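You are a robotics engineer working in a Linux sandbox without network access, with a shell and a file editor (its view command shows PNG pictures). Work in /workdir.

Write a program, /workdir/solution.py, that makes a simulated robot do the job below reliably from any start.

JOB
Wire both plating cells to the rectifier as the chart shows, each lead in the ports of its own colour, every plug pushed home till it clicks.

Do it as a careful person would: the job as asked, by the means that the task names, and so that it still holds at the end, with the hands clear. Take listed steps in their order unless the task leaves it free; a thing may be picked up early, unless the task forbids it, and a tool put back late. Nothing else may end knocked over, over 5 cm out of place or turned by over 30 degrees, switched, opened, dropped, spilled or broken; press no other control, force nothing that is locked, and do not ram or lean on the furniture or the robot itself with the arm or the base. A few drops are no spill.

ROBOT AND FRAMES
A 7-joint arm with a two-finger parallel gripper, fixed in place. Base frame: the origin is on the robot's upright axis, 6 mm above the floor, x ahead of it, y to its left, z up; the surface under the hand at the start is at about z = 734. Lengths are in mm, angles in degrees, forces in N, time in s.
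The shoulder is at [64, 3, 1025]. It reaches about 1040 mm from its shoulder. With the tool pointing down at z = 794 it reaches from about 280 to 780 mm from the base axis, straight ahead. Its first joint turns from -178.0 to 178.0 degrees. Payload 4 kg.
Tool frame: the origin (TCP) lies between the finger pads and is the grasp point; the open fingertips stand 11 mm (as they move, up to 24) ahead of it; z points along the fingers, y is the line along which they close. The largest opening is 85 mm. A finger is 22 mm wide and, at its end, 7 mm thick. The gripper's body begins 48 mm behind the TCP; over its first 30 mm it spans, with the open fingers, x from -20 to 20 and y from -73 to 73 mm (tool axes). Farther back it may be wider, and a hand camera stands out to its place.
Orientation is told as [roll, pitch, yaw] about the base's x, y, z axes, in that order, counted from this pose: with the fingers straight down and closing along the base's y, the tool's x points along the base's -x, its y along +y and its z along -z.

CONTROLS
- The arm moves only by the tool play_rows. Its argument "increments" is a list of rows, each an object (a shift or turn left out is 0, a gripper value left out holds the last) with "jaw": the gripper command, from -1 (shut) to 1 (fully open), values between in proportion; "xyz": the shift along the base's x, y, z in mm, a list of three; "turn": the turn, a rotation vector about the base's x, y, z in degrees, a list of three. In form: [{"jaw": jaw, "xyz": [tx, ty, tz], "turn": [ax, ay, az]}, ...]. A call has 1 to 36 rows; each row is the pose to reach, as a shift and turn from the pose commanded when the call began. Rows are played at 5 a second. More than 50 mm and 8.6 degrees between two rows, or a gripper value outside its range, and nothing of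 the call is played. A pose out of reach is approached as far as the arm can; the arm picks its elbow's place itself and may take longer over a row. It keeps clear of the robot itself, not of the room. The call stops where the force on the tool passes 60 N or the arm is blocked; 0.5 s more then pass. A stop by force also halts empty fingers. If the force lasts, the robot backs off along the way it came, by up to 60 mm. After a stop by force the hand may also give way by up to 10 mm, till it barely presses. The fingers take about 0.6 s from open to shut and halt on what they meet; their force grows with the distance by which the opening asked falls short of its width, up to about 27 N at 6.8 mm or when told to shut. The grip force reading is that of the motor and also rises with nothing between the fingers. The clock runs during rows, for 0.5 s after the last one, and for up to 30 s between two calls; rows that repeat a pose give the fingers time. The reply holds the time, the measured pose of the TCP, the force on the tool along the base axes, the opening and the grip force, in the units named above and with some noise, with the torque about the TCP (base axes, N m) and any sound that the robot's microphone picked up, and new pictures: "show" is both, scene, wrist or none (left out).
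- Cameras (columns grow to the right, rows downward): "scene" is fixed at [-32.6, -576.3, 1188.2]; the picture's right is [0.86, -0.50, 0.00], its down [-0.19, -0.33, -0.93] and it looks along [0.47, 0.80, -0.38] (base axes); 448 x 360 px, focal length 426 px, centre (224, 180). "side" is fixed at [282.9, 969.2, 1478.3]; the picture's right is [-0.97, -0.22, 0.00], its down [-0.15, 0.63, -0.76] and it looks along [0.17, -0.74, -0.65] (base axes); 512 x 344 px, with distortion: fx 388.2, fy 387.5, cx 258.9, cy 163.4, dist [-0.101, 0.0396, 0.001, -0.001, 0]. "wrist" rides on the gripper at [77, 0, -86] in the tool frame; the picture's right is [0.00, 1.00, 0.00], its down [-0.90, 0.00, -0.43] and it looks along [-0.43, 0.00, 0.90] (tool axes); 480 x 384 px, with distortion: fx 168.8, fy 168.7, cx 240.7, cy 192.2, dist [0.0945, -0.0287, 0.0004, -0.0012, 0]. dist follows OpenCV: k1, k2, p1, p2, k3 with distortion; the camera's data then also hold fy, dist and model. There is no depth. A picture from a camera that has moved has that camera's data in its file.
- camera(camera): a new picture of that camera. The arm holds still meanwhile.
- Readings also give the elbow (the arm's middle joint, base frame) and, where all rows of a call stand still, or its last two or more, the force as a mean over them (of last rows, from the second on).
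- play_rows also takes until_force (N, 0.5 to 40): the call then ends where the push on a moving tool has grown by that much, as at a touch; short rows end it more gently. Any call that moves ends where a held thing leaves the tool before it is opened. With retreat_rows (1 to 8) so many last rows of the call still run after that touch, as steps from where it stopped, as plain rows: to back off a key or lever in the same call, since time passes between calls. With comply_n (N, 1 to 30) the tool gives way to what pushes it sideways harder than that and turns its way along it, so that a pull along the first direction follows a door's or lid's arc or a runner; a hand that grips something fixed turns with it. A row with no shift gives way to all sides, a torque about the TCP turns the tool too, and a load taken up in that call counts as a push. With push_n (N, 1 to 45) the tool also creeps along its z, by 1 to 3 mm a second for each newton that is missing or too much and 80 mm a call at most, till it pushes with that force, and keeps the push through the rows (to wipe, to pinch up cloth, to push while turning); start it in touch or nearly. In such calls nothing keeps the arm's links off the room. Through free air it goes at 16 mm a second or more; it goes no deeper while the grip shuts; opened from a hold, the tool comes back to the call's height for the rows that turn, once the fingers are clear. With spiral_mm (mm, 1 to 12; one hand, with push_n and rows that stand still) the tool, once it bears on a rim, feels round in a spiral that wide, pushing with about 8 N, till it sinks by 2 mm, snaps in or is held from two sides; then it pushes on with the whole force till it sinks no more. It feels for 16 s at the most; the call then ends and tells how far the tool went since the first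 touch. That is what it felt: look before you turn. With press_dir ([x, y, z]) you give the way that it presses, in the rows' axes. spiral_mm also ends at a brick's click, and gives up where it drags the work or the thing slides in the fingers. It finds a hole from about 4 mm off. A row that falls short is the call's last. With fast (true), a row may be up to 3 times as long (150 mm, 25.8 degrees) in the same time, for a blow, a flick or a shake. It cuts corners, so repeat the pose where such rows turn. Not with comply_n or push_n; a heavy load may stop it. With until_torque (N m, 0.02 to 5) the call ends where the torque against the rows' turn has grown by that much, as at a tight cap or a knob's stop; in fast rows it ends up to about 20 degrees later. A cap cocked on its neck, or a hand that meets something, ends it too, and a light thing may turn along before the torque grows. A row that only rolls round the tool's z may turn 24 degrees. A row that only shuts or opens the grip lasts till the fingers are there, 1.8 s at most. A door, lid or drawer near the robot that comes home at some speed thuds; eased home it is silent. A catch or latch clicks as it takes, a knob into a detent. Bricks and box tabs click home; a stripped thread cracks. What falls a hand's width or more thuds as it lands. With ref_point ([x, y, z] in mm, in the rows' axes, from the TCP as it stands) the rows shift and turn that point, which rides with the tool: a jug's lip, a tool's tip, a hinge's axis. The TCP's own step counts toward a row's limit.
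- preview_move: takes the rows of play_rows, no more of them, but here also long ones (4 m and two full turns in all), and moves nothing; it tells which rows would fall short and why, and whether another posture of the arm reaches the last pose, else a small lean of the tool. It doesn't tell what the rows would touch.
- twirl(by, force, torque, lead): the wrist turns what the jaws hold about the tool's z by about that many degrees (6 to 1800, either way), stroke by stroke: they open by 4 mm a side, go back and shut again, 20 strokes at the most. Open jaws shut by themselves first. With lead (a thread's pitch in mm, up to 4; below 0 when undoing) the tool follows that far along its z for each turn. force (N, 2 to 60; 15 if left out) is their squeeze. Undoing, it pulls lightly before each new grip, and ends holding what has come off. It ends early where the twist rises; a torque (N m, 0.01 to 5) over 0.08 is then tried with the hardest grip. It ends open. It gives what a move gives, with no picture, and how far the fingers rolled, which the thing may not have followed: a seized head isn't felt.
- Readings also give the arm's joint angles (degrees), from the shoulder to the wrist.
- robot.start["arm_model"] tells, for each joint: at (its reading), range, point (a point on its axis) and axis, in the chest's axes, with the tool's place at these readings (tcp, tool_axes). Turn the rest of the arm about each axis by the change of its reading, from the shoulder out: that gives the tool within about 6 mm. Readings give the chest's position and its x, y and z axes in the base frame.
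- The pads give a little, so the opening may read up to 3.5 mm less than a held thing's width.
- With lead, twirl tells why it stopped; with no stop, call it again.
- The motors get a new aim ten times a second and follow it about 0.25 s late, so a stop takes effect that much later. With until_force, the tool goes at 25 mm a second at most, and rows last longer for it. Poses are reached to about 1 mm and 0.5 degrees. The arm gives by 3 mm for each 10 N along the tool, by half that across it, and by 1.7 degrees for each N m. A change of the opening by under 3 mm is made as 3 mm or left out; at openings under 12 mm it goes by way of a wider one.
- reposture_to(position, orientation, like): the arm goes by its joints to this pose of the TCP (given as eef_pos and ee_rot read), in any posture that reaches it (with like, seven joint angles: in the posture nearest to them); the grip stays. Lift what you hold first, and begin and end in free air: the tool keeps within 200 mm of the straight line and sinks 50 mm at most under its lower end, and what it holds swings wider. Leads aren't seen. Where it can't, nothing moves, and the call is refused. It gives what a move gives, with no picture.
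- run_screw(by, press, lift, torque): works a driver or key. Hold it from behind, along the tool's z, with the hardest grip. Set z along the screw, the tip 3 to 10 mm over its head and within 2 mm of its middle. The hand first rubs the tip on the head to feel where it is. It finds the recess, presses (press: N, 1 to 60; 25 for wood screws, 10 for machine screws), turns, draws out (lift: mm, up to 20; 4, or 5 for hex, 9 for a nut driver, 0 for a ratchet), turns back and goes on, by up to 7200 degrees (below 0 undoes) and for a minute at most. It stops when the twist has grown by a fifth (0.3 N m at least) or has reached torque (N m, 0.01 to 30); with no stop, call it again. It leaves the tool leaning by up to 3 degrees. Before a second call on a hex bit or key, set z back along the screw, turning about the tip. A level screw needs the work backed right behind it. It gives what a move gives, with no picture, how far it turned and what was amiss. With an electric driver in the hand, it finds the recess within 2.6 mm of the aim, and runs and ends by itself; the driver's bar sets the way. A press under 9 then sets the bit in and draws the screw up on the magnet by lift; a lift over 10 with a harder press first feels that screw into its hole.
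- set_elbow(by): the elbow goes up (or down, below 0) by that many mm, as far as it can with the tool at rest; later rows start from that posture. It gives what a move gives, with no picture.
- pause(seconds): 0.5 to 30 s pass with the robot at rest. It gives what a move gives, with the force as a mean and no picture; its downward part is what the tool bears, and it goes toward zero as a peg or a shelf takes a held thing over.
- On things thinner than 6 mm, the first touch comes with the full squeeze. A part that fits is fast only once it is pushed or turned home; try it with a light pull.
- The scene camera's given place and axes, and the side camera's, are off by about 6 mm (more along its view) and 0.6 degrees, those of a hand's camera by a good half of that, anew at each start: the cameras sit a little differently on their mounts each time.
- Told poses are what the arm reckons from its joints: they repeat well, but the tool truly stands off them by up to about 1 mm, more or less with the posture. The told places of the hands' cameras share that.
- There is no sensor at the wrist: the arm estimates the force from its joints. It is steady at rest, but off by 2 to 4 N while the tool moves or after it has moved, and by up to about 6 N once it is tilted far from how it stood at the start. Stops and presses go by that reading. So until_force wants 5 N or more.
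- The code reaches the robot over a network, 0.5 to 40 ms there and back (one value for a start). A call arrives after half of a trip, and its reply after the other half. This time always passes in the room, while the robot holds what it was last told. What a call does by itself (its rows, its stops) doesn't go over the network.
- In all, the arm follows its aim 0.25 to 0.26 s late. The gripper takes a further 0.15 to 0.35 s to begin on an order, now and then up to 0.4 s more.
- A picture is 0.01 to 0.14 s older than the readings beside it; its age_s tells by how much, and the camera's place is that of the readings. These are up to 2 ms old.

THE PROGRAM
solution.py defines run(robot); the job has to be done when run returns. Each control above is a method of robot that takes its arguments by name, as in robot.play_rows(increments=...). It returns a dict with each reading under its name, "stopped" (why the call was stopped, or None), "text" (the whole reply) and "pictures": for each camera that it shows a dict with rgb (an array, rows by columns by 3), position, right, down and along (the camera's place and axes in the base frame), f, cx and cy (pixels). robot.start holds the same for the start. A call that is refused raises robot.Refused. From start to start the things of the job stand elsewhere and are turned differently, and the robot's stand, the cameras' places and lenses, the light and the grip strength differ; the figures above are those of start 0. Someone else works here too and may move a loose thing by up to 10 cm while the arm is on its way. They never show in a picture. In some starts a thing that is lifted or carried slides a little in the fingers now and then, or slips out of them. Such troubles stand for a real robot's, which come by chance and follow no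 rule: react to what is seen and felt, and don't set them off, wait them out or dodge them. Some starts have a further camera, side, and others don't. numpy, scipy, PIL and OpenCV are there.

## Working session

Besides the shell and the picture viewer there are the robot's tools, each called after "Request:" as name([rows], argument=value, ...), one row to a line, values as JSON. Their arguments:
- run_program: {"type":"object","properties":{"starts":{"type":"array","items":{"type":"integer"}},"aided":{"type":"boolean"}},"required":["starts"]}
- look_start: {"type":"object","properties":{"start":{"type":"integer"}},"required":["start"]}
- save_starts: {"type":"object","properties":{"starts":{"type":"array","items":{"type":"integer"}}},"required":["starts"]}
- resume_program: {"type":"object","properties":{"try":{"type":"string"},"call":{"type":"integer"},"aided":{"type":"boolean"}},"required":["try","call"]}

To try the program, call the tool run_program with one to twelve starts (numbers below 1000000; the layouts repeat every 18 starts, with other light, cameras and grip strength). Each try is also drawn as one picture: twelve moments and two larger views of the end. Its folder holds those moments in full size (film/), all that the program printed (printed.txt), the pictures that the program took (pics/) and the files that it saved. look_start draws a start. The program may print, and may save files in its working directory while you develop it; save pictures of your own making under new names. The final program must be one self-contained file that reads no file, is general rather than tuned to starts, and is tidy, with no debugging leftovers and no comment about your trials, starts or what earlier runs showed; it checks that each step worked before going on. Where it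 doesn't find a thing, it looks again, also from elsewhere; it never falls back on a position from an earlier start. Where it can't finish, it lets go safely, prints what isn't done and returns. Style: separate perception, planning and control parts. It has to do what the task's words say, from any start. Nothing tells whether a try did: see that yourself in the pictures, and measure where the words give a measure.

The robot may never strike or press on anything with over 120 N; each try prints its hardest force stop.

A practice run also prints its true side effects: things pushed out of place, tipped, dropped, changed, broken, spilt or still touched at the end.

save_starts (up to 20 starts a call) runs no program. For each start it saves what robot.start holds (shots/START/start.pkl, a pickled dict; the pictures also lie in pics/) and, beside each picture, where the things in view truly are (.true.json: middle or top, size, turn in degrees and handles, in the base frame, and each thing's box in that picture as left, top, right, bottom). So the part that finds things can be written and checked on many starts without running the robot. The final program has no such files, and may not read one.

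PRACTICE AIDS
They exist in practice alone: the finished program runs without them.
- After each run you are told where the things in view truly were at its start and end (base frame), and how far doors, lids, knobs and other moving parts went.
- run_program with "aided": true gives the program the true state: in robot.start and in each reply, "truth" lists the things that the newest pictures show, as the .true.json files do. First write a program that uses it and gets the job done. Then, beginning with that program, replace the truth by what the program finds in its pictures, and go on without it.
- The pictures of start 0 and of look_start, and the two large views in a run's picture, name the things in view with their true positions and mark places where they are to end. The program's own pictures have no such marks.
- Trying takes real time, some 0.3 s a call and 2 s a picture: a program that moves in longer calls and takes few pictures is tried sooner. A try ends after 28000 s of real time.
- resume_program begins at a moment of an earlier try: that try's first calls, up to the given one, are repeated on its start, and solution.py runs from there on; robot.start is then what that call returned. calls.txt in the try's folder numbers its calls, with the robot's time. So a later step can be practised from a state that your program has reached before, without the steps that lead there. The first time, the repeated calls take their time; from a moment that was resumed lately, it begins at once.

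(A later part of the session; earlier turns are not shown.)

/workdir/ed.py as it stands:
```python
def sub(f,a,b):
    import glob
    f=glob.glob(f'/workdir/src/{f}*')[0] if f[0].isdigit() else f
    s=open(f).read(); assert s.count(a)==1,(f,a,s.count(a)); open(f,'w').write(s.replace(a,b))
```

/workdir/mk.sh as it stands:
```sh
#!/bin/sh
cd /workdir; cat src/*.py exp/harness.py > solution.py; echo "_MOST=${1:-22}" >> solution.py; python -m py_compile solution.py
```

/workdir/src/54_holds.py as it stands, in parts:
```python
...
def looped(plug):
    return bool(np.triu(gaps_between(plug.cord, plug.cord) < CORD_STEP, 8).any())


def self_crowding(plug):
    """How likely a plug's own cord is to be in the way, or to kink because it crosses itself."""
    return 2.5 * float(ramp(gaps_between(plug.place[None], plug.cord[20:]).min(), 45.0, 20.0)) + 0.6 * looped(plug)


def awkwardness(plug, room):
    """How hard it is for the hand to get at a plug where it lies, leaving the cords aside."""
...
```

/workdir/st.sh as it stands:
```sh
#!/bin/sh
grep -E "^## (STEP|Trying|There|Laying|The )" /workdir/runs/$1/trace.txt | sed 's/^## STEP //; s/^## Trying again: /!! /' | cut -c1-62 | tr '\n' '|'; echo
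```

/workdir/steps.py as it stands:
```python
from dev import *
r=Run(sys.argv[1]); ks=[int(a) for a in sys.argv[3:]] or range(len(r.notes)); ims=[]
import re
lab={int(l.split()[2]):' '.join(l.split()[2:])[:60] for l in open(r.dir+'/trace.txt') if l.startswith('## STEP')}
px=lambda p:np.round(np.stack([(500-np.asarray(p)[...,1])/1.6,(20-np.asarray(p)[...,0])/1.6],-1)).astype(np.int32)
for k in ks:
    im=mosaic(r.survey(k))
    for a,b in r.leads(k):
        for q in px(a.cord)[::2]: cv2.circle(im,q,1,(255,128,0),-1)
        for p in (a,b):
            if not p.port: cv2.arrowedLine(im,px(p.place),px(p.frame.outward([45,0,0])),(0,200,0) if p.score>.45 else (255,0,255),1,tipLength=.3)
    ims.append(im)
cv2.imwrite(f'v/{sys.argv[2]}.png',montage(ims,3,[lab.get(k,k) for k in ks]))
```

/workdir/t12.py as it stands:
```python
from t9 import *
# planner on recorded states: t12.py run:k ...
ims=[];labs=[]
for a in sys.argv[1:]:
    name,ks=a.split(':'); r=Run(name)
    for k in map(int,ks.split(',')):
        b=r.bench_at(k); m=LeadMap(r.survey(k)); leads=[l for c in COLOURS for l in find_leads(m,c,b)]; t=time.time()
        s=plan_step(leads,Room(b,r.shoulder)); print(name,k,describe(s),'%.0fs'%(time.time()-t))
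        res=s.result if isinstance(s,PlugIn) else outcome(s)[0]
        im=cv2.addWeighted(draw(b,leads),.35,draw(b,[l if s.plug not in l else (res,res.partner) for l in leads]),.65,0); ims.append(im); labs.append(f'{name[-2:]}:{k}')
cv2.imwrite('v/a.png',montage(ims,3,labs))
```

View /workdir/v/a.png

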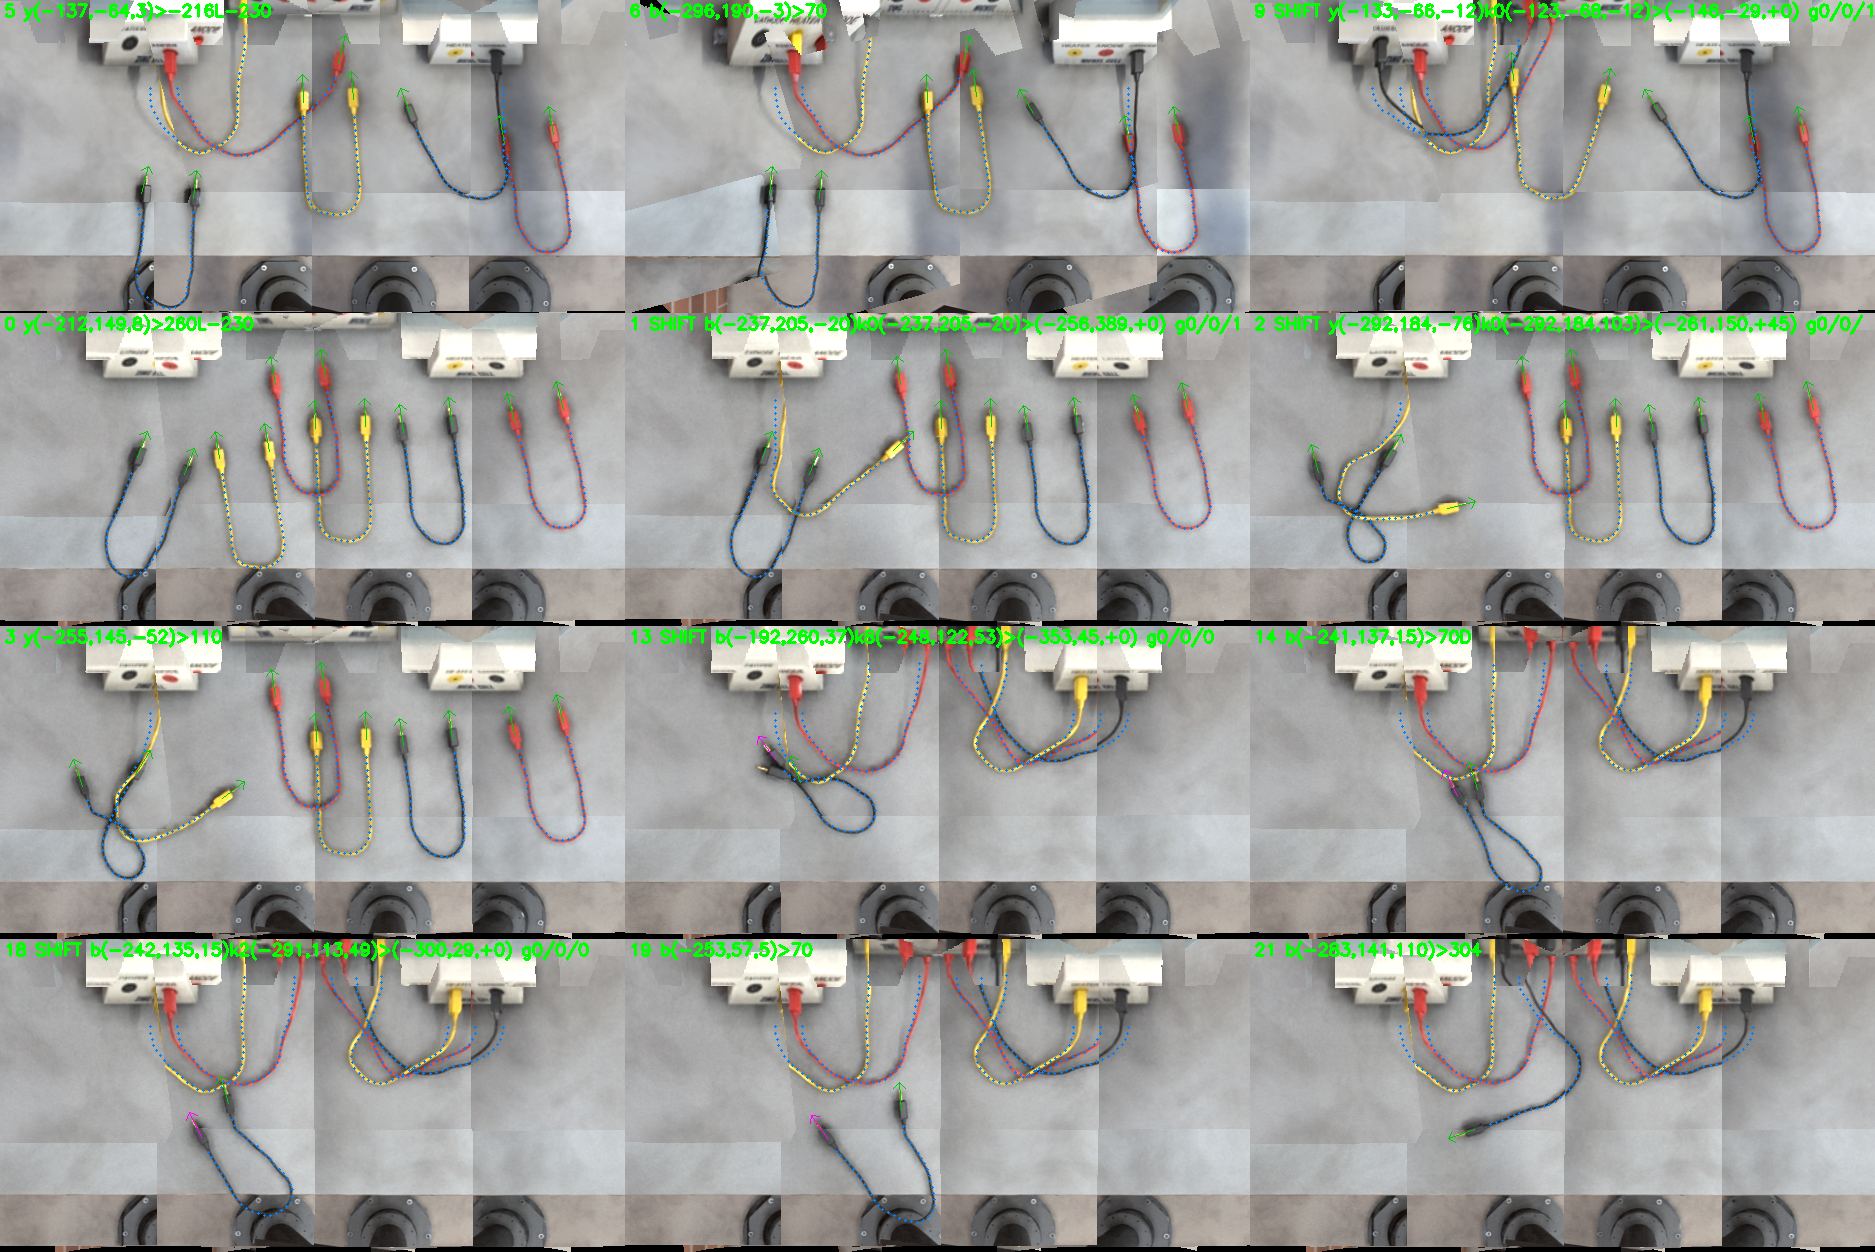

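```bash
cd /workdir && python - <<'E'
from ed import sub
sub('56','''2.5 * looped(result)                # a loop behind a fixed plug tends to draw into a kink''','''LOOP_COST * looped(result)''')
sub('50','''STAND_OFF = 12.0 ''','''LOOP_COST = 2.5                    # a cord that is laid across itself tends to draw into a kink
STAND_OFF = 12.0 ''')
sub('58','''    cost += 1.5 * (awkwardness(result, room) + self_crowding(result))
''','''    cost += 1.5 * (awkwardness(result, room) + self_crowding(result)) + LOOP_COST * (looped(result) > looped(plug))
''')
E
(OMP_NUM_THREADS=1 python sim.py LOOP_COST=2.5 > /tmp/s1.txt 2>&1 & OMP_NUM_THREADS=1 python t12.py 023_start88:4,5,8,21 023_start107:1 023_start102:2 023_start121:14 023_start84:13; wait); cat /tmp/s1.txt
```

```text
023_start88 4 SHIFTb(-118,-198,13)k0(-150,-206,13 l38 c4.1 z29)>(-173,-167,+0) 1s
023_start88 5 SHIFTb(-119,-208,8)k2(-174,-214,1 l0 c6.3 z30)>(-210,-187,+45) 1s
023_start88 8 SHIFTb(-147,-230,-23)k0(-150,-228,-23 l12 c3.0 z29)>(-187,-255,+0) 2s
023_start88 21 SHIFTb(-146,-229,-37)k0(-154,-223,-37 l25 c3.1 z29)>(-140,-266,+45) 3s
023_start107 1 SHIFTb(-237,205,-20)k0(-237,205,-20 l0 c0.1 z80)>(-159,171,+0) 6s
023_start102 2 SHIFTr(-205,-273,31)k0(-205,-273,31 l0 c0.1 z80)>(-249,-263,+0) 2s
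023_start121 14 SHIFTb(-32,367,21)k3(-113,346,17 l25 c2.0 z32)>(-182,396,-45) 1s
023_start84 13 SHIFTb(-38,384,-1)k0(-52,391,-26 l38 c1.0 z82)>(-96,382,+0) 1s
['LOOP_COST=2.5'] shifts,cord,holdcost,dead,weave,coils [1.06 0.08 0.46 0.   1.78 0.06 0.19] [] 273
```

View /workdir/v/a.png

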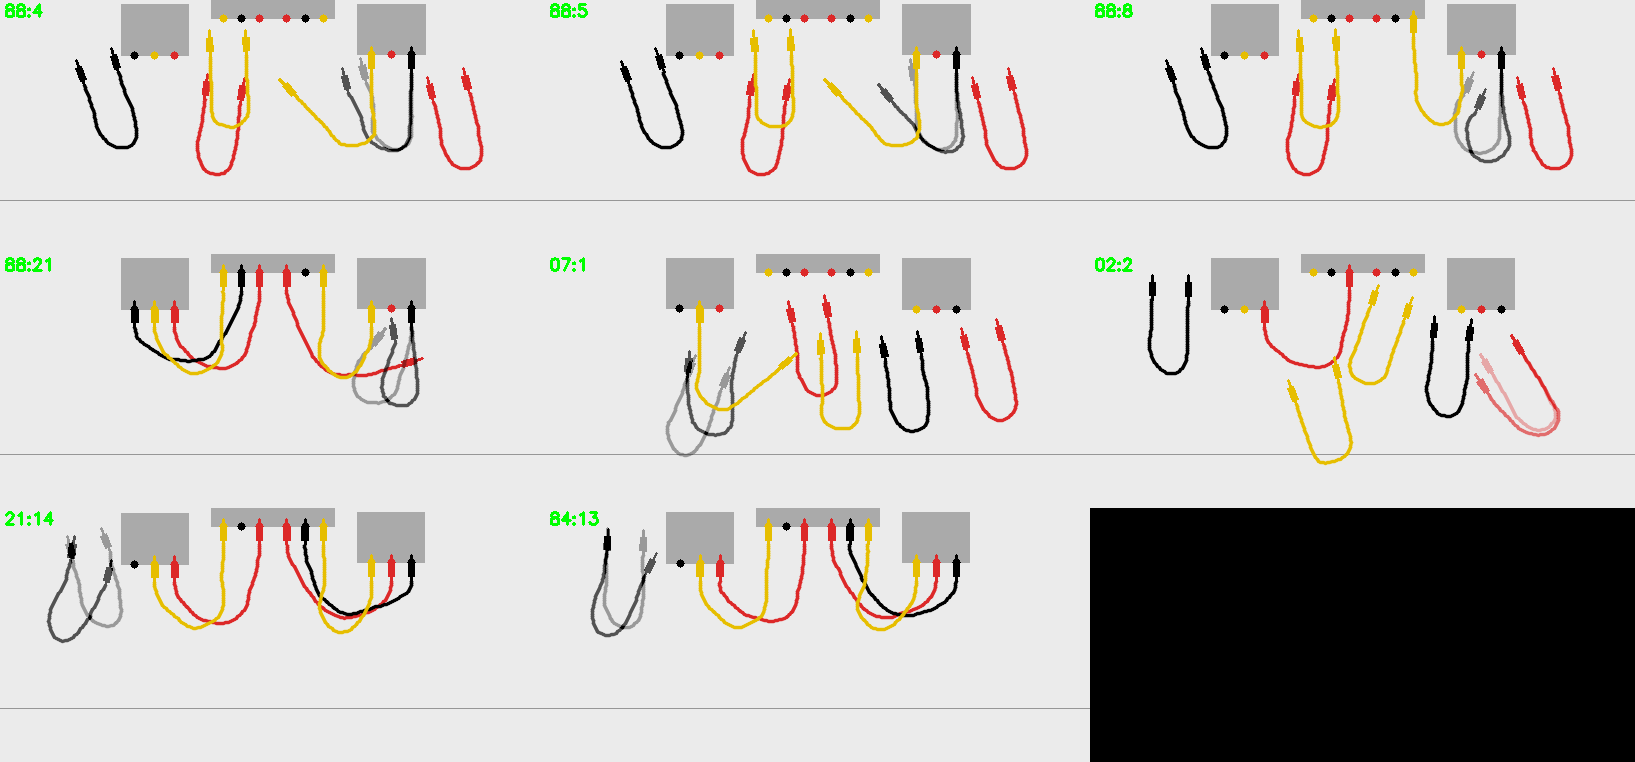

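```bash
cd /workdir && ./mk.sh 45 && awk 'length>120' src/*.py | wc -l
```

```text
0
```

Request:
run_program(starts=[120,138,139,157,106,124,125,143,90,96,112,105])

```text
start 120: the program ran to its end; ended at 1067 s after 576 calls; force stops 0; side effects: none; picture: runs/024_start120/film.png
truly, at the start (base frame, mm): black lead middle [418.0, 555.0, 734.0]; black plug middle [528.0, 606.0, 738.0], turned -84.0 degrees; black plug middle [537.0, 527.0, 738.0], turned -84.0 degrees; yellow lead middle [248.0, 188.0, 734.0]; yellow plug middle [335.0, 273.0, 738.0], turned -65.0 degrees; yellow plug middle [370.0, 201.0, 738.0], turned -65.0 degrees; red lead middle [390.0, 230.0, 736.0]; red plug middle [498.0, 291.0, 738.0], turned -83.0 degrees; red plug middle [509.0, 212.0, 738.0], turned -83.0 degrees; yellow lead middle [443.0, 106.0, 734.0]; yellow plug middle [564.0, 119.0, 738.0], turned -103.0 degrees; yellow plug middle [546.0, 41.0, 738.0], turned -103.0 degrees; black lead middle [395.0, -63.0, 734.0]; black plug middle [509.0, -20.0, 738.0], turned -89.0 degrees; black plug middle [511.0, -100.0, 738.0], turned -89.0 degrees; red lead middle [378.0, -247.0, 734.0]
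truly, at the end (base frame, mm): black lead middle [455.0, 308.0, 767.0]; black plug middle [593.0, 217.0, 771.0], turned -83.0 degrees; black plug middle [487.0, 440.0, 771.0], turned -83.0 degrees; yellow lead middle [440.0, 297.0, 752.0]; yellow plug middle [492.0, 396.0, 771.0], turned -83.0 degrees; yellow plug middle [589.0, 257.0, 771.0], turned -83.0 degrees; red lead middle [450.0, 234.0, 751.0]; red plug middle [497.0, 353.0, 771.0], turned -83.0 degrees; red plug middle [598.0, 177.0, 771.0], turned -84.0 degrees; yellow lead middle [473.0, -6.0, 751.0]; yellow plug middle [614.0, 38.0, 771.0], turned -83.0 degrees; yellow plug middle [547.0, -76.0, 771.0], turned -84.0 degrees; black lead middle [489.0, -41.0, 751.0]; black plug middle [609.0, 78.0, 771.0], turned -83.0 degrees; black plug middle [557.0, -164.0, 771.0], turned -84.0 degrees; red lead middle [483.0, -2.0, 757.0]
577 Both cells are wired, and every plug clicked home.
steps 15 real 1768 cpu 251

start 138: the program ran to its end; ended at 1161 s after 618 calls; force stops 10, the hardest at 84 N; side effects: black lead1 is still touched; picture: runs/024_start138/film.png
truly, at the start (base frame, mm): black lead middle [418.0, 555.0, 747.0]; black plug middle [528.0, 607.0, 751.0], turned -84.0 degrees; yellow lead middle [248.0, 188.0, 746.0]; yellow plug middle [335.0, 274.0, 751.0], turned -65.0 degrees; yellow plug middle [370.0, 201.0, 751.0], turned -65.0 degrees; red lead middle [390.0, 231.0, 749.0]; red plug middle [498.0, 291.0, 751.0], turned -82.0 degrees; red plug middle [508.0, 212.0, 751.0], turned -82.0 degrees; yellow lead middle [443.0, 106.0, 747.0]; yellow plug middle [564.0, 119.0, 751.0], turned -103.0 degrees; yellow plug middle [546.0, 41.0, 751.0], turned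 -103.0 degrees; black lead middle [395.0, -63.0, 747.0]; black plug middle [509.0, -20.0, 751.0], turned -89.0 degrees; black plug middle [511.0, -100.0, 751.0], turned -89.0 degrees; red lead middle [378.0, -247.0, 747.0]; red plug middle [444.0, -144.0, 751.0], turned -52.0 degrees
truly, at the end (base frame, mm): black lead middle [407.0, 412.0, 847.0]; black plug middle [479.0, 440.0, 787.0], turned -86.0 degrees; black plug middle [398.0, 410.0, 757.0], turned -159.0 degrees; yellow lead middle [437.0, 303.0, 769.0]; yellow plug middle [492.0, 396.0, 784.0], turned -83.0 degrees; yellow plug middle [589.0, 257.0, 784.0], turned -83.0 degrees; red lead middle [450.0, 234.0, 764.0]; red plug middle [497.0, 353.0, 784.0], turned -83.0 degrees; red plug middle [598.0, 177.0, 784.0], turned -84.0 degrees; yellow lead middle [473.0, -7.0, 763.0]; yellow plug middle [614.0, 38.0, 784.0], turned -83.0 degrees; yellow plug middle [547.0, -76.0, 784.0], turned -83.0 degrees; black lead middle [489.0, -42.0, 764.0]; black plug middle [609.0, 78.0, 784.0], turned -82.0 degrees; black plug middle [557.0, -163.0, 784.0], turned -84.0 degrees; red lead middle [482.0, 0.0, 769.0]
558 Trying again: the lead could not be moved: stopped in row 7: the force on the tool changed by as much as was asked.
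582 Trying again: the lead could not be moved: stopped in row 8: the force on the tool changed by as much as was asked.
606 Trying again: the lead could not be moved: stopped in row 7: the force on the tool changed by as much as was asked.
609 Trying again: the arm did not get through: stopped in row 7: the force on the tool passed its limit at 67 N.
610 Trying again: the arm did not get through: stopped in row 4: the force on the tool passed its limit at 72 N.
611 Trying again: the arm did not get through: stopped in row 3: the force on the tool passed its limit at 70 N.
612 Trying again: the arm did not get through: stopped in row 3: the force on the tool passed its limit at 74 N.
613 Trying again: the arm did not get through: stopped in row 3: the force on the tool passed its limit at 77 N.
614 Trying again: the arm did not get through: stopped in row 4: the force on the tool passed its limit at 70 N.
615 Trying again: the arm did not get through: stopped in row 3: the force on the tool passed its limit at 67 N.
616 Trying again: the arm did not get through: stopped in row 4: the force on the tool passed its limit at 84 N.
617 Trying again: the arm did not get through: stopped in row 3: the force on the tool passed its limit at 71 N.
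618 Trying again: the arm did not get through: stopped in row 3: the force on the tool passed its limit at 66 N.
618 Stopped: too many steps in a row failed.
619 Not done: the black port of the zinc channel is empty.
steps 17 real 1953 cpu 262

start 139: the program ran to its end; ended at 1065 s after 566 calls; force stops 0; side effects: none; picture: runs/024_start139/film.png
truly, at the start (base frame, mm): black lead middle [471.0, 513.0, 736.0]; black plug middle [563.0, 593.0, 740.0], turned -68.0 degrees; black plug middle [592.0, 519.0, 740.0], turned -68.0 degrees; yellow lead middle [361.0, 354.0, 736.0]; yellow plug middle [479.0, 384.0, 740.0], turned -95.0 degrees; yellow plug middle [472.0, 305.0, 740.0], turned -95.0 degrees; red lead middle [351.0, 216.0, 736.0]; red plug middle [467.0, 253.0, 740.0], turned -91.0 degrees; red plug middle [466.0, 173.0, 740.0], turned -91.0 degrees; yellow lead middle [432.0, 114.0, 736.0]; yellow plug middle [540.0, 175.0, 740.0], turned -82.0 degrees; yellow plug middle [551.0, 96.0, 740.0], turned -82.0 degrees; black lead middle [433.0, 19.0, 736.0]; black plug middle [550.0, 52.0, 740.0], turned -93.0 degrees; black plug middle [545.0, -28.0, 740.0], turned -93.0 degrees; red lead middle [438.0, -139.0, 736.0]
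truly, at the end (base frame, mm): black lead middle [498.0, 311.0, 765.0]; black plug middle [639.0, 221.0, 773.0], turned -83.0 degrees; black plug middle [532.0, 443.0, 773.0], turned -83.0 degrees; yellow lead middle [492.0, 285.0, 756.0]; yellow plug middle [537.0, 400.0, 773.0], turned -83.0 degrees; yellow plug middle [634.0, 260.0, 773.0], turned -83.0 degrees; red lead middle [495.0, 240.0, 753.0]; red plug middle [542.0, 356.0, 773.0], turned -83.0 degrees; red plug middle [644.0, 181.0, 773.0], turned -83.0 degrees; yellow lead middle [519.0, -12.0, 753.0]; yellow plug middle [660.0, 42.0, 773.0], turned -83.0 degrees; yellow plug middle [593.0, -73.0, 773.0], turned -83.0 degrees; black lead middle [536.0, -31.0, 758.0]; black plug middle [656.0, 81.0, 773.0], turned -83.0 degrees; black plug middle [604.0, -160.0, 773.0], turned -83.0 degrees; red lead middle [529.0, 0.0, 756.0]
567 Both cells are wired, and every plug clicked home.
steps 14 real 1745 cpu 222

start 157: the program ran to its end; ended at 1077 s after 581 calls; force stops 0; side effects: none; picture: runs/024_start157/film.png
truly, at the start (base frame, mm): black lead middle [471.0, 513.0, 749.0]; black plug middle [563.0, 593.0, 753.0], turned -68.0 degrees; black plug middle [592.0, 519.0, 753.0], turned -68.0 degrees; yellow lead middle [361.0, 354.0, 749.0]; yellow plug middle [479.0, 384.0, 753.0], turned -95.0 degrees; yellow plug middle [472.0, 305.0, 753.0], turned -95.0 degrees; red lead middle [351.0, 216.0, 749.0]; red plug middle [467.0, 253.0, 753.0], turned -91.0 degrees; red plug middle [466.0, 173.0, 753.0], turned -91.0 degrees; yellow lead middle [432.0, 114.0, 749.0]; yellow plug middle [540.0, 175.0, 753.0], turned -82.0 degrees; yellow plug middle [551.0,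 96.0, 753.0], turned -82.0 degrees; black lead middle [433.0, 19.0, 749.0]; black plug middle [550.0, 52.0, 753.0], turned -93.0 degrees; black plug middle [545.0, -28.0, 753.0], turned -93.0 degrees; red lead middle [438.0, -139.0, 749.0]
truly, at the end (base frame, mm): black lead middle [498.0, 312.0, 777.0]; black plug middle [639.0, 221.0, 785.0], turned -83.0 degrees; black plug middle [532.0, 443.0, 786.0], turned -83.0 degrees; yellow lead middle [492.0, 285.0, 768.0]; yellow plug middle [537.0, 400.0, 786.0], turned -83.0 degrees; yellow plug middle [634.0, 260.0, 786.0], turned -83.0 degrees; red lead middle [495.0, 240.0, 765.0]; red plug middle [542.0, 356.0, 786.0], turned -83.0 degrees; red plug middle [644.0, 181.0, 786.0], turned -83.0 degrees; yellow lead middle [519.0, -11.0, 766.0]; yellow plug middle [660.0, 42.0, 786.0], turned -83.0 degrees; yellow plug middle [593.0, -73.0, 786.0], turned -83.0 degrees; black lead middle [536.0, -31.0, 771.0]; black plug middle [656.0, 81.0, 786.0], turned -83.0 degrees; black plug middle [604.0, -160.0, 786.0], turned -83.0 degrees; red lead middle [529.0, 0.0, 768.0]
582 Both cells are wired, and every plug clicked home.
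steps 15 real 1779 cpu 240

start 106: the program ran to its end; ended at 998 s after 540 calls; force stops 0; side effects: none; picture: runs/024_start106/film.png
truly, at the start (base frame, mm): black lead middle [201.0, 605.0, 751.0]; black plug middle [242.0, 720.0, 755.0], turned -39.0 degrees; black plug middle [305.0, 670.0, 755.0], turned -39.0 degrees; yellow lead middle [377.0, 416.0, 751.0]; yellow plug middle [449.0, 514.0, 755.0], turned -54.0 degrees; yellow plug middle [494.0, 448.0, 755.0], turned -56.0 degrees; red lead middle [276.0, 383.0, 752.0]; red plug middle [363.0, 469.0, 755.0], turned -64.0 degrees; red plug middle [397.0, 397.0, 755.0], turned -65.0 degrees; yellow lead middle [397.0, 281.0, 753.0]; yellow plug middle [481.0, 377.0, 755.0], turned -57.0 degrees; yellow plug middle [510.0, 303.0, 755.0], turned -57.0 degrees; black lead middle [410.0, 186.0, 752.0]; black plug middle [502.0, 246.0, 755.0], turned -83.0 degrees; black plug middle [540.0, 177.0, 755.0], turned -76.0 degrees; red lead middle [571.0, -61.0, 751.0]
truly, at the end (base frame, mm): black lead middle [353.0, 492.0, 772.0]; black plug middle [328.0, 632.0, 788.0], turned -57.0 degrees; black plug middle [521.0, 478.0, 788.0], turned -58.0 degrees; yellow lead middle [348.0, 480.0, 771.0]; yellow plug middle [352.0, 595.0, 788.0], turned -57.0 degrees; yellow plug middle [499.0, 511.0, 788.0], turned -58.0 degrees; red lead middle [383.0, 433.0, 767.0]; red plug middle [375.0, 558.0, 788.0], turned -57.0 degrees; red plug middle [542.0, 444.0, 788.0], turned -58.0 degrees; yellow lead middle [530.0, 239.0, 776.0]; yellow plug middle [618.0, 325.0, 788.0], turned -57.0 degrees; yellow plug middle [607.0, 193.0, 788.0], turned -58.0 degrees; black lead middle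 [545.0, 195.0, 770.0]; black plug middle [596.0, 359.0, 788.0], turned -57.0 degrees; black plug middle [654.0, 119.0, 788.0], turned -58.0 degrees; red lead middle [517.0, 235.0, 768.0]
541 Both cells are wired, and every plug clicked home.
steps 13 real 1635 cpu 211

start 124: the program ran to its end; ended at 1767 s after 895 calls; force stops 0; side effects: none; picture: runs/024_start124/film.png
truly, at the start (base frame, mm): black lead middle [201.0, 605.0, 734.0]; black plug middle [242.0, 720.0, 738.0], turned -39.0 degrees; black plug middle [304.0, 670.0, 738.0], turned -39.0 degrees; yellow lead middle [377.0, 416.0, 734.0]; yellow plug middle [449.0, 515.0, 738.0], turned -54.0 degrees; yellow plug middle [494.0, 448.0, 738.0], turned -56.0 degrees; red lead middle [276.0, 383.0, 735.0]; red plug middle [363.0, 469.0, 738.0], turned -64.0 degrees; red plug middle [397.0, 397.0, 739.0], turned -65.0 degrees; yellow lead middle [397.0, 281.0, 736.0]; yellow plug middle [481.0, 378.0, 738.0], turned -57.0 degrees; yellow plug middle [510.0, 303.0, 738.0], turned -57.0 degrees; black lead middle [410.0, 186.0, 735.0]; black plug middle [502.0, 246.0, 738.0], turned -83.0 degrees; black plug middle [540.0, 177.0, 738.0], turned -76.0 degrees; red lead middle [571.0, -61.0, 734.0]
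truly, at the end (base frame, mm): black lead middle [353.0, 493.0, 755.0]; black plug middle [328.0, 632.0, 771.0], turned -57.0 degrees; black plug middle [521.0, 478.0, 771.0], turned -58.0 degrees; yellow lead middle [348.0, 480.0, 754.0]; yellow plug middle [351.0, 595.0, 771.0], turned -57.0 degrees; yellow plug middle [499.0, 511.0, 771.0], turned -58.0 degrees; red lead middle [382.0, 434.0, 750.0]; red plug middle [375.0, 558.0, 771.0], turned -57.0 degrees; red plug middle [542.0, 444.0, 771.0], turned -58.0 degrees; yellow lead middle [512.0, 221.0, 747.0]; yellow plug middle [617.0, 326.0, 771.0], turned -58.0 degrees; yellow plug middle [606.0, 193.0, 771.0], turned -58.0 degrees; black lead middle [541.0, 220.0, 753.0]; black plug middle [596.0, 359.0, 771.0], turned -57.0 degrees; black plug middle [654.0, 119.0, 771.0], turned -58.0 degrees; red lead middle [516.0, 235.0, 753.0]
126 Trying again: the fingers came down on something.
150 Trying again: the lead could not be moved: stopped in row 3: the held thing left the tool.
172 Trying again: the fingers came down on something.
197 Trying again: the fingers came down on something.
221 Trying again: the lead could not be moved: stopped in row 7: the force on the tool changed by as much as was asked.
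244 Trying again: the fingers came down on something.
266 Trying again: the fingers came down on something.
291 Trying again: the lead could not be moved: stopped in row 5: the force on the tool changed by as much as was asked.
315 Trying again: the lead could not be moved: stopped in row 8: the force on the tool changed by as much as was asked.
896 Both cells are wired, and every plug clicked home.
steps 27 real 2691 cpu 494

start 125: the program ran to its end; ended at 1049 s after 562 calls; force stops 0; side effects: none; picture: runs/024_start125/film.png
truly, at the start (base frame, mm): black lead middle [286.0, 429.0, 736.0]; black plug middle [407.0, 443.0, 740.0], turned -103.0 degrees; black plug middle [390.0, 365.0, 740.0], turned -103.0 degrees; yellow lead middle [323.0, 245.0, 736.0]; yellow plug middle [422.0, 316.0, 740.0], turned -73.0 degrees; yellow plug middle [445.0, 239.0, 740.0], turned -73.0 degrees; red lead middle [453.0, 172.0, 737.0]; red plug middle [552.0, 244.0, 740.0], turned -73.0 degrees; red plug middle [575.0, 167.0, 740.0], turned -73.0 degrees; yellow lead middle [386.0, 110.0, 736.0]; yellow plug middle [492.0, 170.0, 740.0], turned -80.0 degrees; yellow plug middle [506.0, 91.0, 740.0], turned -80.0 degrees; black lead middle [405.0, -39.0, 736.0]; black plug middle [504.0, 32.0, 740.0], turned -74.0 degrees; black plug middle [526.0, -45.0, 740.0], turned -74.0 degrees; red lead middle [454.0, -223.0, 736.0]
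truly, at the end (base frame, mm): black lead middle [482.0, 349.0, 755.0]; black plug middle [517.0, 485.0, 773.0], turned -82.0 degrees; black plug middle [628.0, 264.0, 773.0], turned -83.0 degrees; yellow lead middle [473.0, 339.0, 753.0]; yellow plug middle [523.0, 441.0, 773.0], turned -82.0 degrees; yellow plug middle [622.0, 304.0, 773.0], turned -82.0 degrees; red lead middle [483.0, 281.0, 753.0]; red plug middle [529.0, 398.0, 773.0], turned -82.0 degrees; red plug middle [633.0, 225.0, 773.0], turned -83.0 degrees; yellow lead middle [517.0, 53.0, 754.0]; yellow plug middle [652.0, 86.0, 773.0], turned -82.0 degrees; yellow plug middle [588.0, -30.0, 773.0], turned -82.0 degrees; black lead middle [529.0, 7.0, 756.0]; black plug middle [647.0, 125.0, 773.0], turned -82.0 degrees; black plug middle [600.0, -117.0, 773.0], turned -83.0 degrees; red lead middle [526.0, 42.0, 762.0]
563 Both cells are wired, and every plug clicked home.
steps 14 real 1791 cpu 260

start 143: the program ran to its end; ended at 1044 s after 562 calls; force stops 0; side effects: none; picture: runs/024_start143/film.png
truly, at the start (base frame, mm): black lead middle [286.0, 429.0, 750.0]; black plug middle [407.0, 443.0, 754.0], turned -103.0 degrees; black plug middle [390.0, 365.0, 754.0], turned -103.0 degrees; yellow lead middle [323.0, 245.0, 750.0]; yellow plug middle [422.0, 316.0, 754.0], turned -73.0 degrees; yellow plug middle [445.0, 239.0, 754.0], turned -73.0 degrees; red lead middle [453.0, 172.0, 751.0]; red plug middle [552.0, 244.0, 754.0], turned -73.0 degrees; red plug middle [575.0, 167.0, 754.0], turned -73.0 degrees; yellow lead middle [386.0, 110.0, 750.0]; yellow plug middle [492.0, 170.0, 754.0], turned -80.0 degrees; yellow plug middle [506.0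, 91.0, 754.0], turned -80.0 degrees; black lead middle [405.0, -39.0, 750.0]; black plug middle [504.0, 31.0, 754.0], turned -74.0 degrees; black plug middle [526.0, -45.0, 754.0], turned -74.0 degrees; red lead middle [454.0, -223.0, 750.0]
truly, at the end (base frame, mm): black lead middle [482.0, 349.0, 768.0]; black plug middle [517.0, 485.0, 787.0], turned -82.0 degrees; black plug middle [628.0, 264.0, 787.0], turned -83.0 degrees; yellow lead middle [473.0, 338.0, 766.0]; yellow plug middle [523.0, 441.0, 787.0], turned -82.0 degrees; yellow plug middle [622.0, 304.0, 787.0], turned -82.0 degrees; red lead middle [483.0, 281.0, 767.0]; red plug middle [529.0, 398.0, 787.0], turned -82.0 degrees; red plug middle [633.0, 225.0, 787.0], turned -83.0 degrees; yellow lead middle [513.0, 39.0, 770.0]; yellow plug middle [652.0, 86.0, 787.0], turned -83.0 degrees; yellow plug middle [588.0, -30.0, 787.0], turned -82.0 degrees; black lead middle [530.0, 9.0, 769.0]; black plug middle [647.0, 125.0, 787.0], turned -82.0 degrees; black plug middle [600.0, -117.0, 787.0], turned -83.0 degrees; red lead middle [529.0, 35.0, 778.0]
563 Both cells are wired, and every plug clicked home.
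steps 14 real 1737 cpu 255

start 90: the program ran to its end; ended at 1346 s after 681 calls; force stops 0; side effects: none; picture: runs/024_start90/film.png
truly, at the start (base frame, mm): black lead middle [263.0, 468.0, 740.0]; black plug middle [370.0, 526.0, 745.0], turned -80.0 degrees; black plug middle [383.0, 448.0, 745.0], turned -80.0 degrees; yellow lead middle [379.0, 481.0, 748.0]; yellow plug middle [492.0, 520.0, 745.0], turned -90.0 degrees; yellow plug middle [492.0, 440.0, 745.0], turned -90.0 degrees; red lead middle [449.0, 294.0, 741.0]; red plug middle [539.0, 377.0, 745.0], turned -67.0 degrees; red plug middle [571.0, 303.0, 745.0], turned -67.0 degrees; yellow lead middle [352.0, 288.0, 742.0]; yellow plug middle [474.0, 294.0, 745.0], turned -106.0 degrees; yellow plug middle [451.0, 217.0, 745.0], turned -106.0 degrees; black lead middle [442.0, 99.0, 741.0]; black plug middle [527.0, 187.0, 745.0], turned -63.0 degrees; black plug middle [563.0, 115.0, 745.0], turned -63.0 degrees; red lead middle [352.0, -153.0, 741.0]
truly, at the end (base frame, mm): black lead middle [495.0, 411.0, 763.0]; black plug middle [548.0, 543.0, 778.0], turned -89.0 degrees; black plug middle [629.0, 309.0, 778.0], turned -90.0 degrees; yellow lead middle [493.0, 392.0, 761.0]; yellow plug middle [549.0, 499.0, 778.0], turned -90.0 degrees; yellow plug middle [629.0, 349.0, 778.0], turned -90.0 degrees; red lead middle [489.0, 345.0, 757.0]; red plug middle [549.0, 455.0, 778.0], turned -90.0 degrees; red plug middle [629.0, 269.0, 778.0], turned -90.0 degrees; yellow lead middle [484.0, 99.0, 759.0]; yellow plug middle [629.0, 129.0, 778.0], turned -90.0 degrees; yellow plug middle [549.0, 23.0, 778.0], turned -90.0 degrees; black lead middle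 [499.0, 69.0, 759.0]; black plug middle [629.0, 169.0, 778.0], turned -90.0 degrees; black plug middle [550.0, -65.0, 778.0], turned -90.0 degrees; red lead middle [496.0, 102.0, 758.0]
309 Trying again: the fingers came down on something.
331 Trying again: the fingers came down on something.
682 Both cells are wired, and every plug clicked home.
steps 19 real 2140 cpu 352

start 96: the program ran to its end; ended at 1224 s after 661 calls; force stops 0; side effects: none; picture: runs/024_start96/film.png
truly, at the start (base frame, mm): black lead middle [360.0, 365.0, 743.0]; black plug middle [465.0, 427.0, 747.0], turned -79.0 degrees; black plug middle [481.0, 348.0, 747.0], turned -79.0 degrees; yellow lead middle [347.0, 247.0, 743.0]; yellow plug middle [461.0, 289.0, 747.0], turned -89.0 degrees; yellow plug middle [462.0, 209.0, 747.0], turned -89.0 degrees; red lead middle [383.0, 49.0, 744.0]; red plug middle [498.0, 88.0, 747.0], turned -89.0 degrees; red plug middle [498.0, 8.0, 747.0], turned -91.0 degrees; yellow lead middle [463.0, 35.0, 743.0]; yellow plug middle [582.0, 58.0, 747.0], turned -99.0 degrees; yellow plug middle [571.0, -21.0, 747.0], turned -98.0 degrees; black lead middle [379.0, -51.0, 743.0]; black plug middle [499.0, -80.0, 747.0], turned -123.0 degrees; black plug middle [454.0, -146.0, 747.0], turned -124.0 degrees; red lead middle [446.0, -299.0, 743.0]
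truly, at the end (base frame, mm): black lead middle [497.0, 239.0, 767.0]; black plug middle [554.0, 369.0, 780.0], turned -91.0 degrees; black plug middle [629.0, 133.0, 780.0], turned -91.0 degrees; yellow lead middle [488.0, 229.0, 760.0]; yellow plug middle [553.0, 325.0, 780.0], turned -91.0 degrees; yellow plug middle [630.0, 173.0, 780.0], turned -91.0 degrees; red lead middle [491.0, 167.0, 759.0]; red plug middle [552.0, 281.0, 780.0], turned -91.0 degrees; red plug middle [628.0, 93.0, 780.0], turned -91.0 degrees; yellow lead middle [501.0, -40.0, 757.0]; yellow plug middle [626.0, -47.0, 780.0], turned -91.0 degrees; yellow plug middle [543.0, -151.0, 780.0], turned -92.0 degrees; black lead middle [492.0, -108.0, 760.0]; black plug middle [627.0, -7.0, 780.0], turned -91.0 degrees; black plug middle [542.0, -239.0, 780.0], turned -91.0 degrees; red lead middle [491.0, -66.0, 762.0]
400 Trying again: the lead could not be moved: stopped in row 19: the force on the tool changed by as much as was asked.
662 Both cells are wired, and every plug clicked home.
steps 17 real 1924 cpu 265

start 112: the program ran to its end; ended at 1054 s after 570 calls; force stops 0; side effects: none; picture: runs/024_start112/film.png
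truly, at the start (base frame, mm): black lead middle [199.0, 438.0, 747.0]; black plug middle [306.0, 495.0, 755.0], turned -81.0 degrees; black plug middle [319.0, 416.0, 755.0], turned -81.0 degrees; yellow lead middle [460.0, 360.0, 751.0]; yellow plug middle [568.0, 416.0, 755.0], turned -82.0 degrees; yellow plug middle [579.0, 337.0, 755.0], turned -82.0 degrees; red lead middle [496.0, 286.0, 753.0]; red plug middle [598.0, 303.0, 755.0], turned -82.0 degrees; red plug middle [610.0, 223.0, 755.0], turned -82.0 degrees; yellow lead middle [409.0, 212.0, 751.0]; yellow plug middle [508.0, 284.0, 755.0], turned -73.0 degrees; yellow plug middle [531.0, 207.0, 755.0], turned -73.0 degrees; black lead middle [411.0, 65.0, 751.0]; black plug middle [525.0, 110.0, 755.0], turned -88.0 degrees; black plug middle [528.0, 30.0, 755.0], turned -88.0 degrees; red lead middle [427.0, -128.0, 751.0]
truly, at the end (base frame, mm): black lead middle [464.0, 435.0, 775.0]; black plug middle [487.0, 575.0, 788.0], turned -77.0 degrees; black plug middle [618.0, 365.0, 788.0], turned -77.0 degrees; yellow lead middle [456.0, 429.0, 767.0]; yellow plug middle [497.0, 532.0, 788.0], turned -77.0 degrees; yellow plug middle [609.0, 404.0, 788.0], turned -77.0 degrees; red lead middle [474.0, 366.0, 769.0]; red plug middle [507.0, 489.0, 788.0], turned -77.0 degrees; red plug middle [626.0, 326.0, 788.0], turned -77.0 degrees; yellow lead middle [524.0, 130.0, 769.0]; yellow plug middle [659.0, 190.0, 788.0], turned -77.0 degrees; yellow plug middle [605.0, 69.0, 788.0], turned -77.0 degrees; black lead middle [544.0, 98.0, 768.0]; black plug middle [650.0, 229.0, 788.0], turned -77.0 degrees; black plug middle [625.0, -17.0, 788.0], turned -77.0 degrees; red lead middle [534.0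, 138.0, 768.0]
571 Both cells are wired, and every plug clicked home.
steps 14 real 1784 cpu 243

start 105: the program ran to its end; ended at 1147 s after 614 calls; force stops 0; side effects: none; picture: runs/024_start105/film.png
truly, at the start (base frame, mm): black lead middle [406.0, 323.0, 741.0]; black plug middle [510.0, 387.0, 745.0], turned -78.0 degrees; black plug middle [527.0, 309.0, 745.0], turned -78.0 degrees; yellow lead middle [368.0, 266.0, 742.0]; yellow plug middle [489.0, 252.0, 745.0], turned -115.0 degrees; yellow plug middle [454.0, 181.0, 745.0], turned -116.0 degrees; red lead middle [371.0, 112.0, 741.0]; red plug middle [492.0, 129.0, 745.0], turned -101.0 degrees; red plug middle [477.0, 51.0, 745.0], turned -101.0 degrees; yellow lead middle [337.0, -33.0, 741.0]; yellow plug middle [451.0, 10.0, 745.0], turned -89.0 degrees; yellow plug middle [453.0, -70.0, 745.0], turned -89.0 degrees; black lead middle [299.0, -156.0, 741.0]; black plug middle [412.0, -111.0, 745.0], turned -87.0 degrees; black plug middle [416.0, -191.0, 745.0], turned -87.0 degrees; red lead middle [345.0, -269.0, 741.0]
truly, at the end (base frame, mm): black lead middle [527.0, 202.0, 762.0]; black plug middle [598.0, 325.0, 778.0], turned -98.0 degrees; black plug middle [645.0, 82.0, 778.0], turned -98.0 degrees; yellow lead middle [515.0, 195.0, 760.0]; yellow plug middle [592.0, 281.0, 778.0], turned -98.0 degrees; yellow plug middle [651.0, 122.0, 778.0], turned -98.0 degrees; red lead middle [511.0, 137.0, 757.0]; red plug middle [586.0, 237.0, 778.0], turned -98.0 degrees; red plug middle [640.0, 42.0, 778.0], turned -98.0 degrees; yellow lead middle [473.0, -106.0, 757.0]; yellow plug middle [621.0, -96.0, 778.0], turned -98.0 degrees; yellow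 plug middle [527.0, -190.0, 778.0], turned -98.0 degrees; black lead middle [479.0, -140.0, 764.0]; black plug middle [626.0, -57.0, 778.0], turned -98.0 degrees; black plug middle [515.0, -277.0, 778.0], turned -98.0 degrees; red lead middle [484.0, -99.0, 763.0]
615 Both cells are wired, and every plug clicked home.
steps 16 real 1830 cpu 261
```

```bash
cd /workdir && ./st.sh 024_start138; ./st.sh 024_start120; awk '/STEP 14 /,/Trying/' runs/024_start138/trace.txt | sed -E "s/ q \[[^]]*\]//; s/\{'stops so far': [0-9]+\}//" | cut -c1-170; awk '/STEP 16 /,/^613/' runs/024_start138/trace.txt | sed -E "s/ q \[[^]]*\]//; s/\{'stops so far': [0-9]+\}//" | cut -c1-170; python steps.py 024_start138 a 11 12 13 14 15 16
```

```text
0 r(-101,75,1)>30|1 r(-103,155,19)>216|2 SHIFT r(-206,-272,31)k0(-206,-272,31)>(-250,-263,+0) g0/0/1|3 b(-134,-234,-5)>-304|4 y(-85,-96,-19)>-216|5 b(-126,-154,15)>-70|6 y(-58,-26,16)>-110|7 r(-164,-341,30)>-260L-300|8 SHIFT r(-173,-205,28)k3(-238,-241,32)>(-321,-259,+45) g0/0/0|9 r(-285,-189,67)>-30|10 y(-266,155,19)>260|11 y(-218,54,6)>110D|12 b(-36,463,0)>304L-230|13 SHIFT b(-126,351,60)k0(-126,356,85)>(-251,139,-135) g-12/0/|14 SHIFT b(-174,280,39)k2(-213,243,53)>(-257,233,+45) g0/0/0|!! the lead could not be moved: stopped in row 7: the force on|15 SHIFT b(-155,289,28)k2(-202,261,36)>(-247,270,+45) g0/0/0|!! the lead could not be moved: stopped in row 8: the force on|16 SHIFT b(-169,288,30)k4(-229,222,-65)>(-273,213,+0) g0/0/0|!! the lead could not be moved: stopped in row 7: the force on|!! the arm did not get through: stopped in row 7: the force on|!! the arm did not get through: stopped in row 4: the force on|!! the arm did not get through: stopped in row 3: the force on|!! the arm did not get through: stopped in row 3: the force on|!! the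 arm did not get through: stopped in row 3: the force on|!! the arm did not get through: stopped in row 4: the force on|!! the arm did not get through: stopped in row 3: the force on|!! the arm did not get through: stopped in row 4: the force on|!! the arm did not get through: stopped in row 3: the force on|!! the arm did not get through: stopped in row 3: the force on|
0 r(-100,75,1)>30|1 r(-101,155,15)>215|2 SHIFT r(-205,-272,31)k0(-205,-272,31)>(-249,-263,+0) g0/0/1|3 b(-133,-234,-4)>-303|4 y(-84,-96,-19)>-215|5 b(-125,-154,15)>-70|6 y(-57,-26,18)>-110|7 r(-164,-341,29)>-259L-230|8 SHIFT r(-175,-208,27)k2(-224,-234,29)>(-307,-216,+45) g0/0/0|9 r(-282,-167,61)>-30|10 y(-265,155,19)>259|11 y(-218,58,9)>110D|12 SHIFT b(-36,384,0)k0(-50,391,-25)>(-94,381,+0) g38/0/1|13 b(-75,372,-23)>303|14 b(-40,461,9)>70|
## STEP 14 SHIFT b(-174,280,39)k2(-213,243,53)>(-257,233,+45) g0/0/0
552 1051.5  [372.4, 364.5, 829.0] [0.1, -0.2, 60.2] F [-1.6, 1.9, 1.3] w 13.9 0.1  
553 1052.2  [371.7, 364.9, 813.4] [0.1, -0.1, 60.3] F [-0.7, -0.1, 2.5] w 13.9 0.1  
554 1054.7 {'until_force': 8.0} [372.5, 364.7, 768.4] [0.1, -0.1, 60.2] F [0.0, 0.6, 2.2] w 13.9 0.0  
555 1056.2  [372.5, 364.7, 768.4] [0.1, -0.1, 60.2] F [-0.7, 1.4, 2.2] w 3.3 3.6  
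556 1058.1 {'until_force': 12.0} [365.2, 364.4, 778.1] [-0.3, -0.7, 75.4] F [4.1, 4.6, 1.5] w 3.6 3.3 stopped in row 7: the force on the tool changed by as much as was as
557 1059.6  [370.4, 364.3, 769.9] [0.1, 0.2, 60.5] F [-1.2, 0.4, 1.2] w 3.3 3.3  
## Trying again: the lead could not be moved: stopped in row 7: the force on the tool changed by as much as was asked.
## STEP 16 SHIFT b(-169,288,30)k4(-229,222,-65)>(-273,213,+0) g0/0/0
600 1128.0  [359.6, 342.8, 828.4] [0.2, 0.1, -59.1] F [-0.9, 1.1, 0.4] w 21.1 0.1  
601 1129.5  [360.8, 342.7, 812.2] [0.1, 0.1, -59.0] F [-0.4, 2.3, 0.8] w 21.1 0.1  
602 1132.0 {'until_force': 8.0} [360.8, 343.5, 768.1] [0.1, 0.1, -59.0] F [-0.7, 2.8, 2.2] w 21.1 0.0  
603 1134.6  [360.4, 343.3, 768.1] [0.2, 0.1, -59.1] F [1.7, 4.6, 3.2] w 3.6 1.8  
604 1136.5 {'until_force': 12.0} [353.1, 342.5, 775.9] [0.5, 0.2, -59.3] F [5.3, 7.1, 1.4] w 2.6 22.2 stopped in row 7: the force on the tool changed by as much as was as
605 1137.6  [357.6, 340.8, 769.4] [-0.4, -0.2, -58.5] F [2.6, 3.5, 1.4] w 2.6 21.7  
## Trying again: the lead could not be moved: stopped in row 7: the force on the tool changed by as much as was asked.
606 1139.3  [357.0, 340.4, 768.7] [-0.4, -0.2, -58.5] F [-1.1, 3.7, 1.1] w 23.8 0.0  
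607 1142.7 {'until_force': 12.0} [357.7, 340.5, 835.9] [-0.4, -0.2, -58.5] F [-0.2, 2.8, -0.1] w 24.1 1.1  
608 1145.3  [392.6, 322.4, 873.0] [5.3, -7.5, -26.5] F [7.8, 16.3, -12.1] w 26.7 7.3 stopped in row 7: the force on the tool passed its limit at 67 N (the  {'stops so far
## Trying again: the arm did not get through: stopped in row 7: the force on the tool passed its limit at 67 N.
609 1147.4  [400.4, 327.3, 881.2] [2.3, -9.6, -10.9] F [9.2, 16.1, -8.8] w 27.1 6.7 stopped in row 4: the force on the tool passed its limit at 72 N (the  {'stops so far'
## Trying again: the arm did not get through: stopped in row 4: the force on the tool passed its limit at 72 N.
610 1149.3  [397.2, 326.9, 878.9] [2.1, -9.0, -11.9] F [9.5, 15.8, -7.3] w 26.4 6.9 stopped in row 3: the force on the tool passed its limit at 70 N (the  {'stops so far'
## Trying again: the arm did not get through: stopped in row 3: the force on the tool passed its limit at 70 N.
611 1151.2  [399.1, 328.0, 880.2] [1.8, -9.5, -8.4] F [8.4, 15.4, -7.7] w 26.4 6.6 stopped in row 3: the force on the tool passed its limit at 74 N (the  {'stops so far':
## Trying again: the arm did not get through: stopped in row 3: the force on the tool passed its limit at 74 N.
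612 1153.2  [401.2, 328.6, 880.9] [0.8, -10.9, -2.2] F [9.0, 16.0, -12.9] w 26.1 5.8 stopped in row 3: the force on the tool passed its limit at 77 N (the  {'stops so far
## Trying again: the arm did not get through: stopped in row 3: the force on the tool passed its limit at 77 N.
613 1154.6  [377.7, 402.0, 904.2] [-1.9, -11.0, -10.5] F [13.9, 4.3, -18.1] w 18.8 0.0 stopped in row 4: the force on the tool passed its limit at 70 N (the  {'stops so f
```

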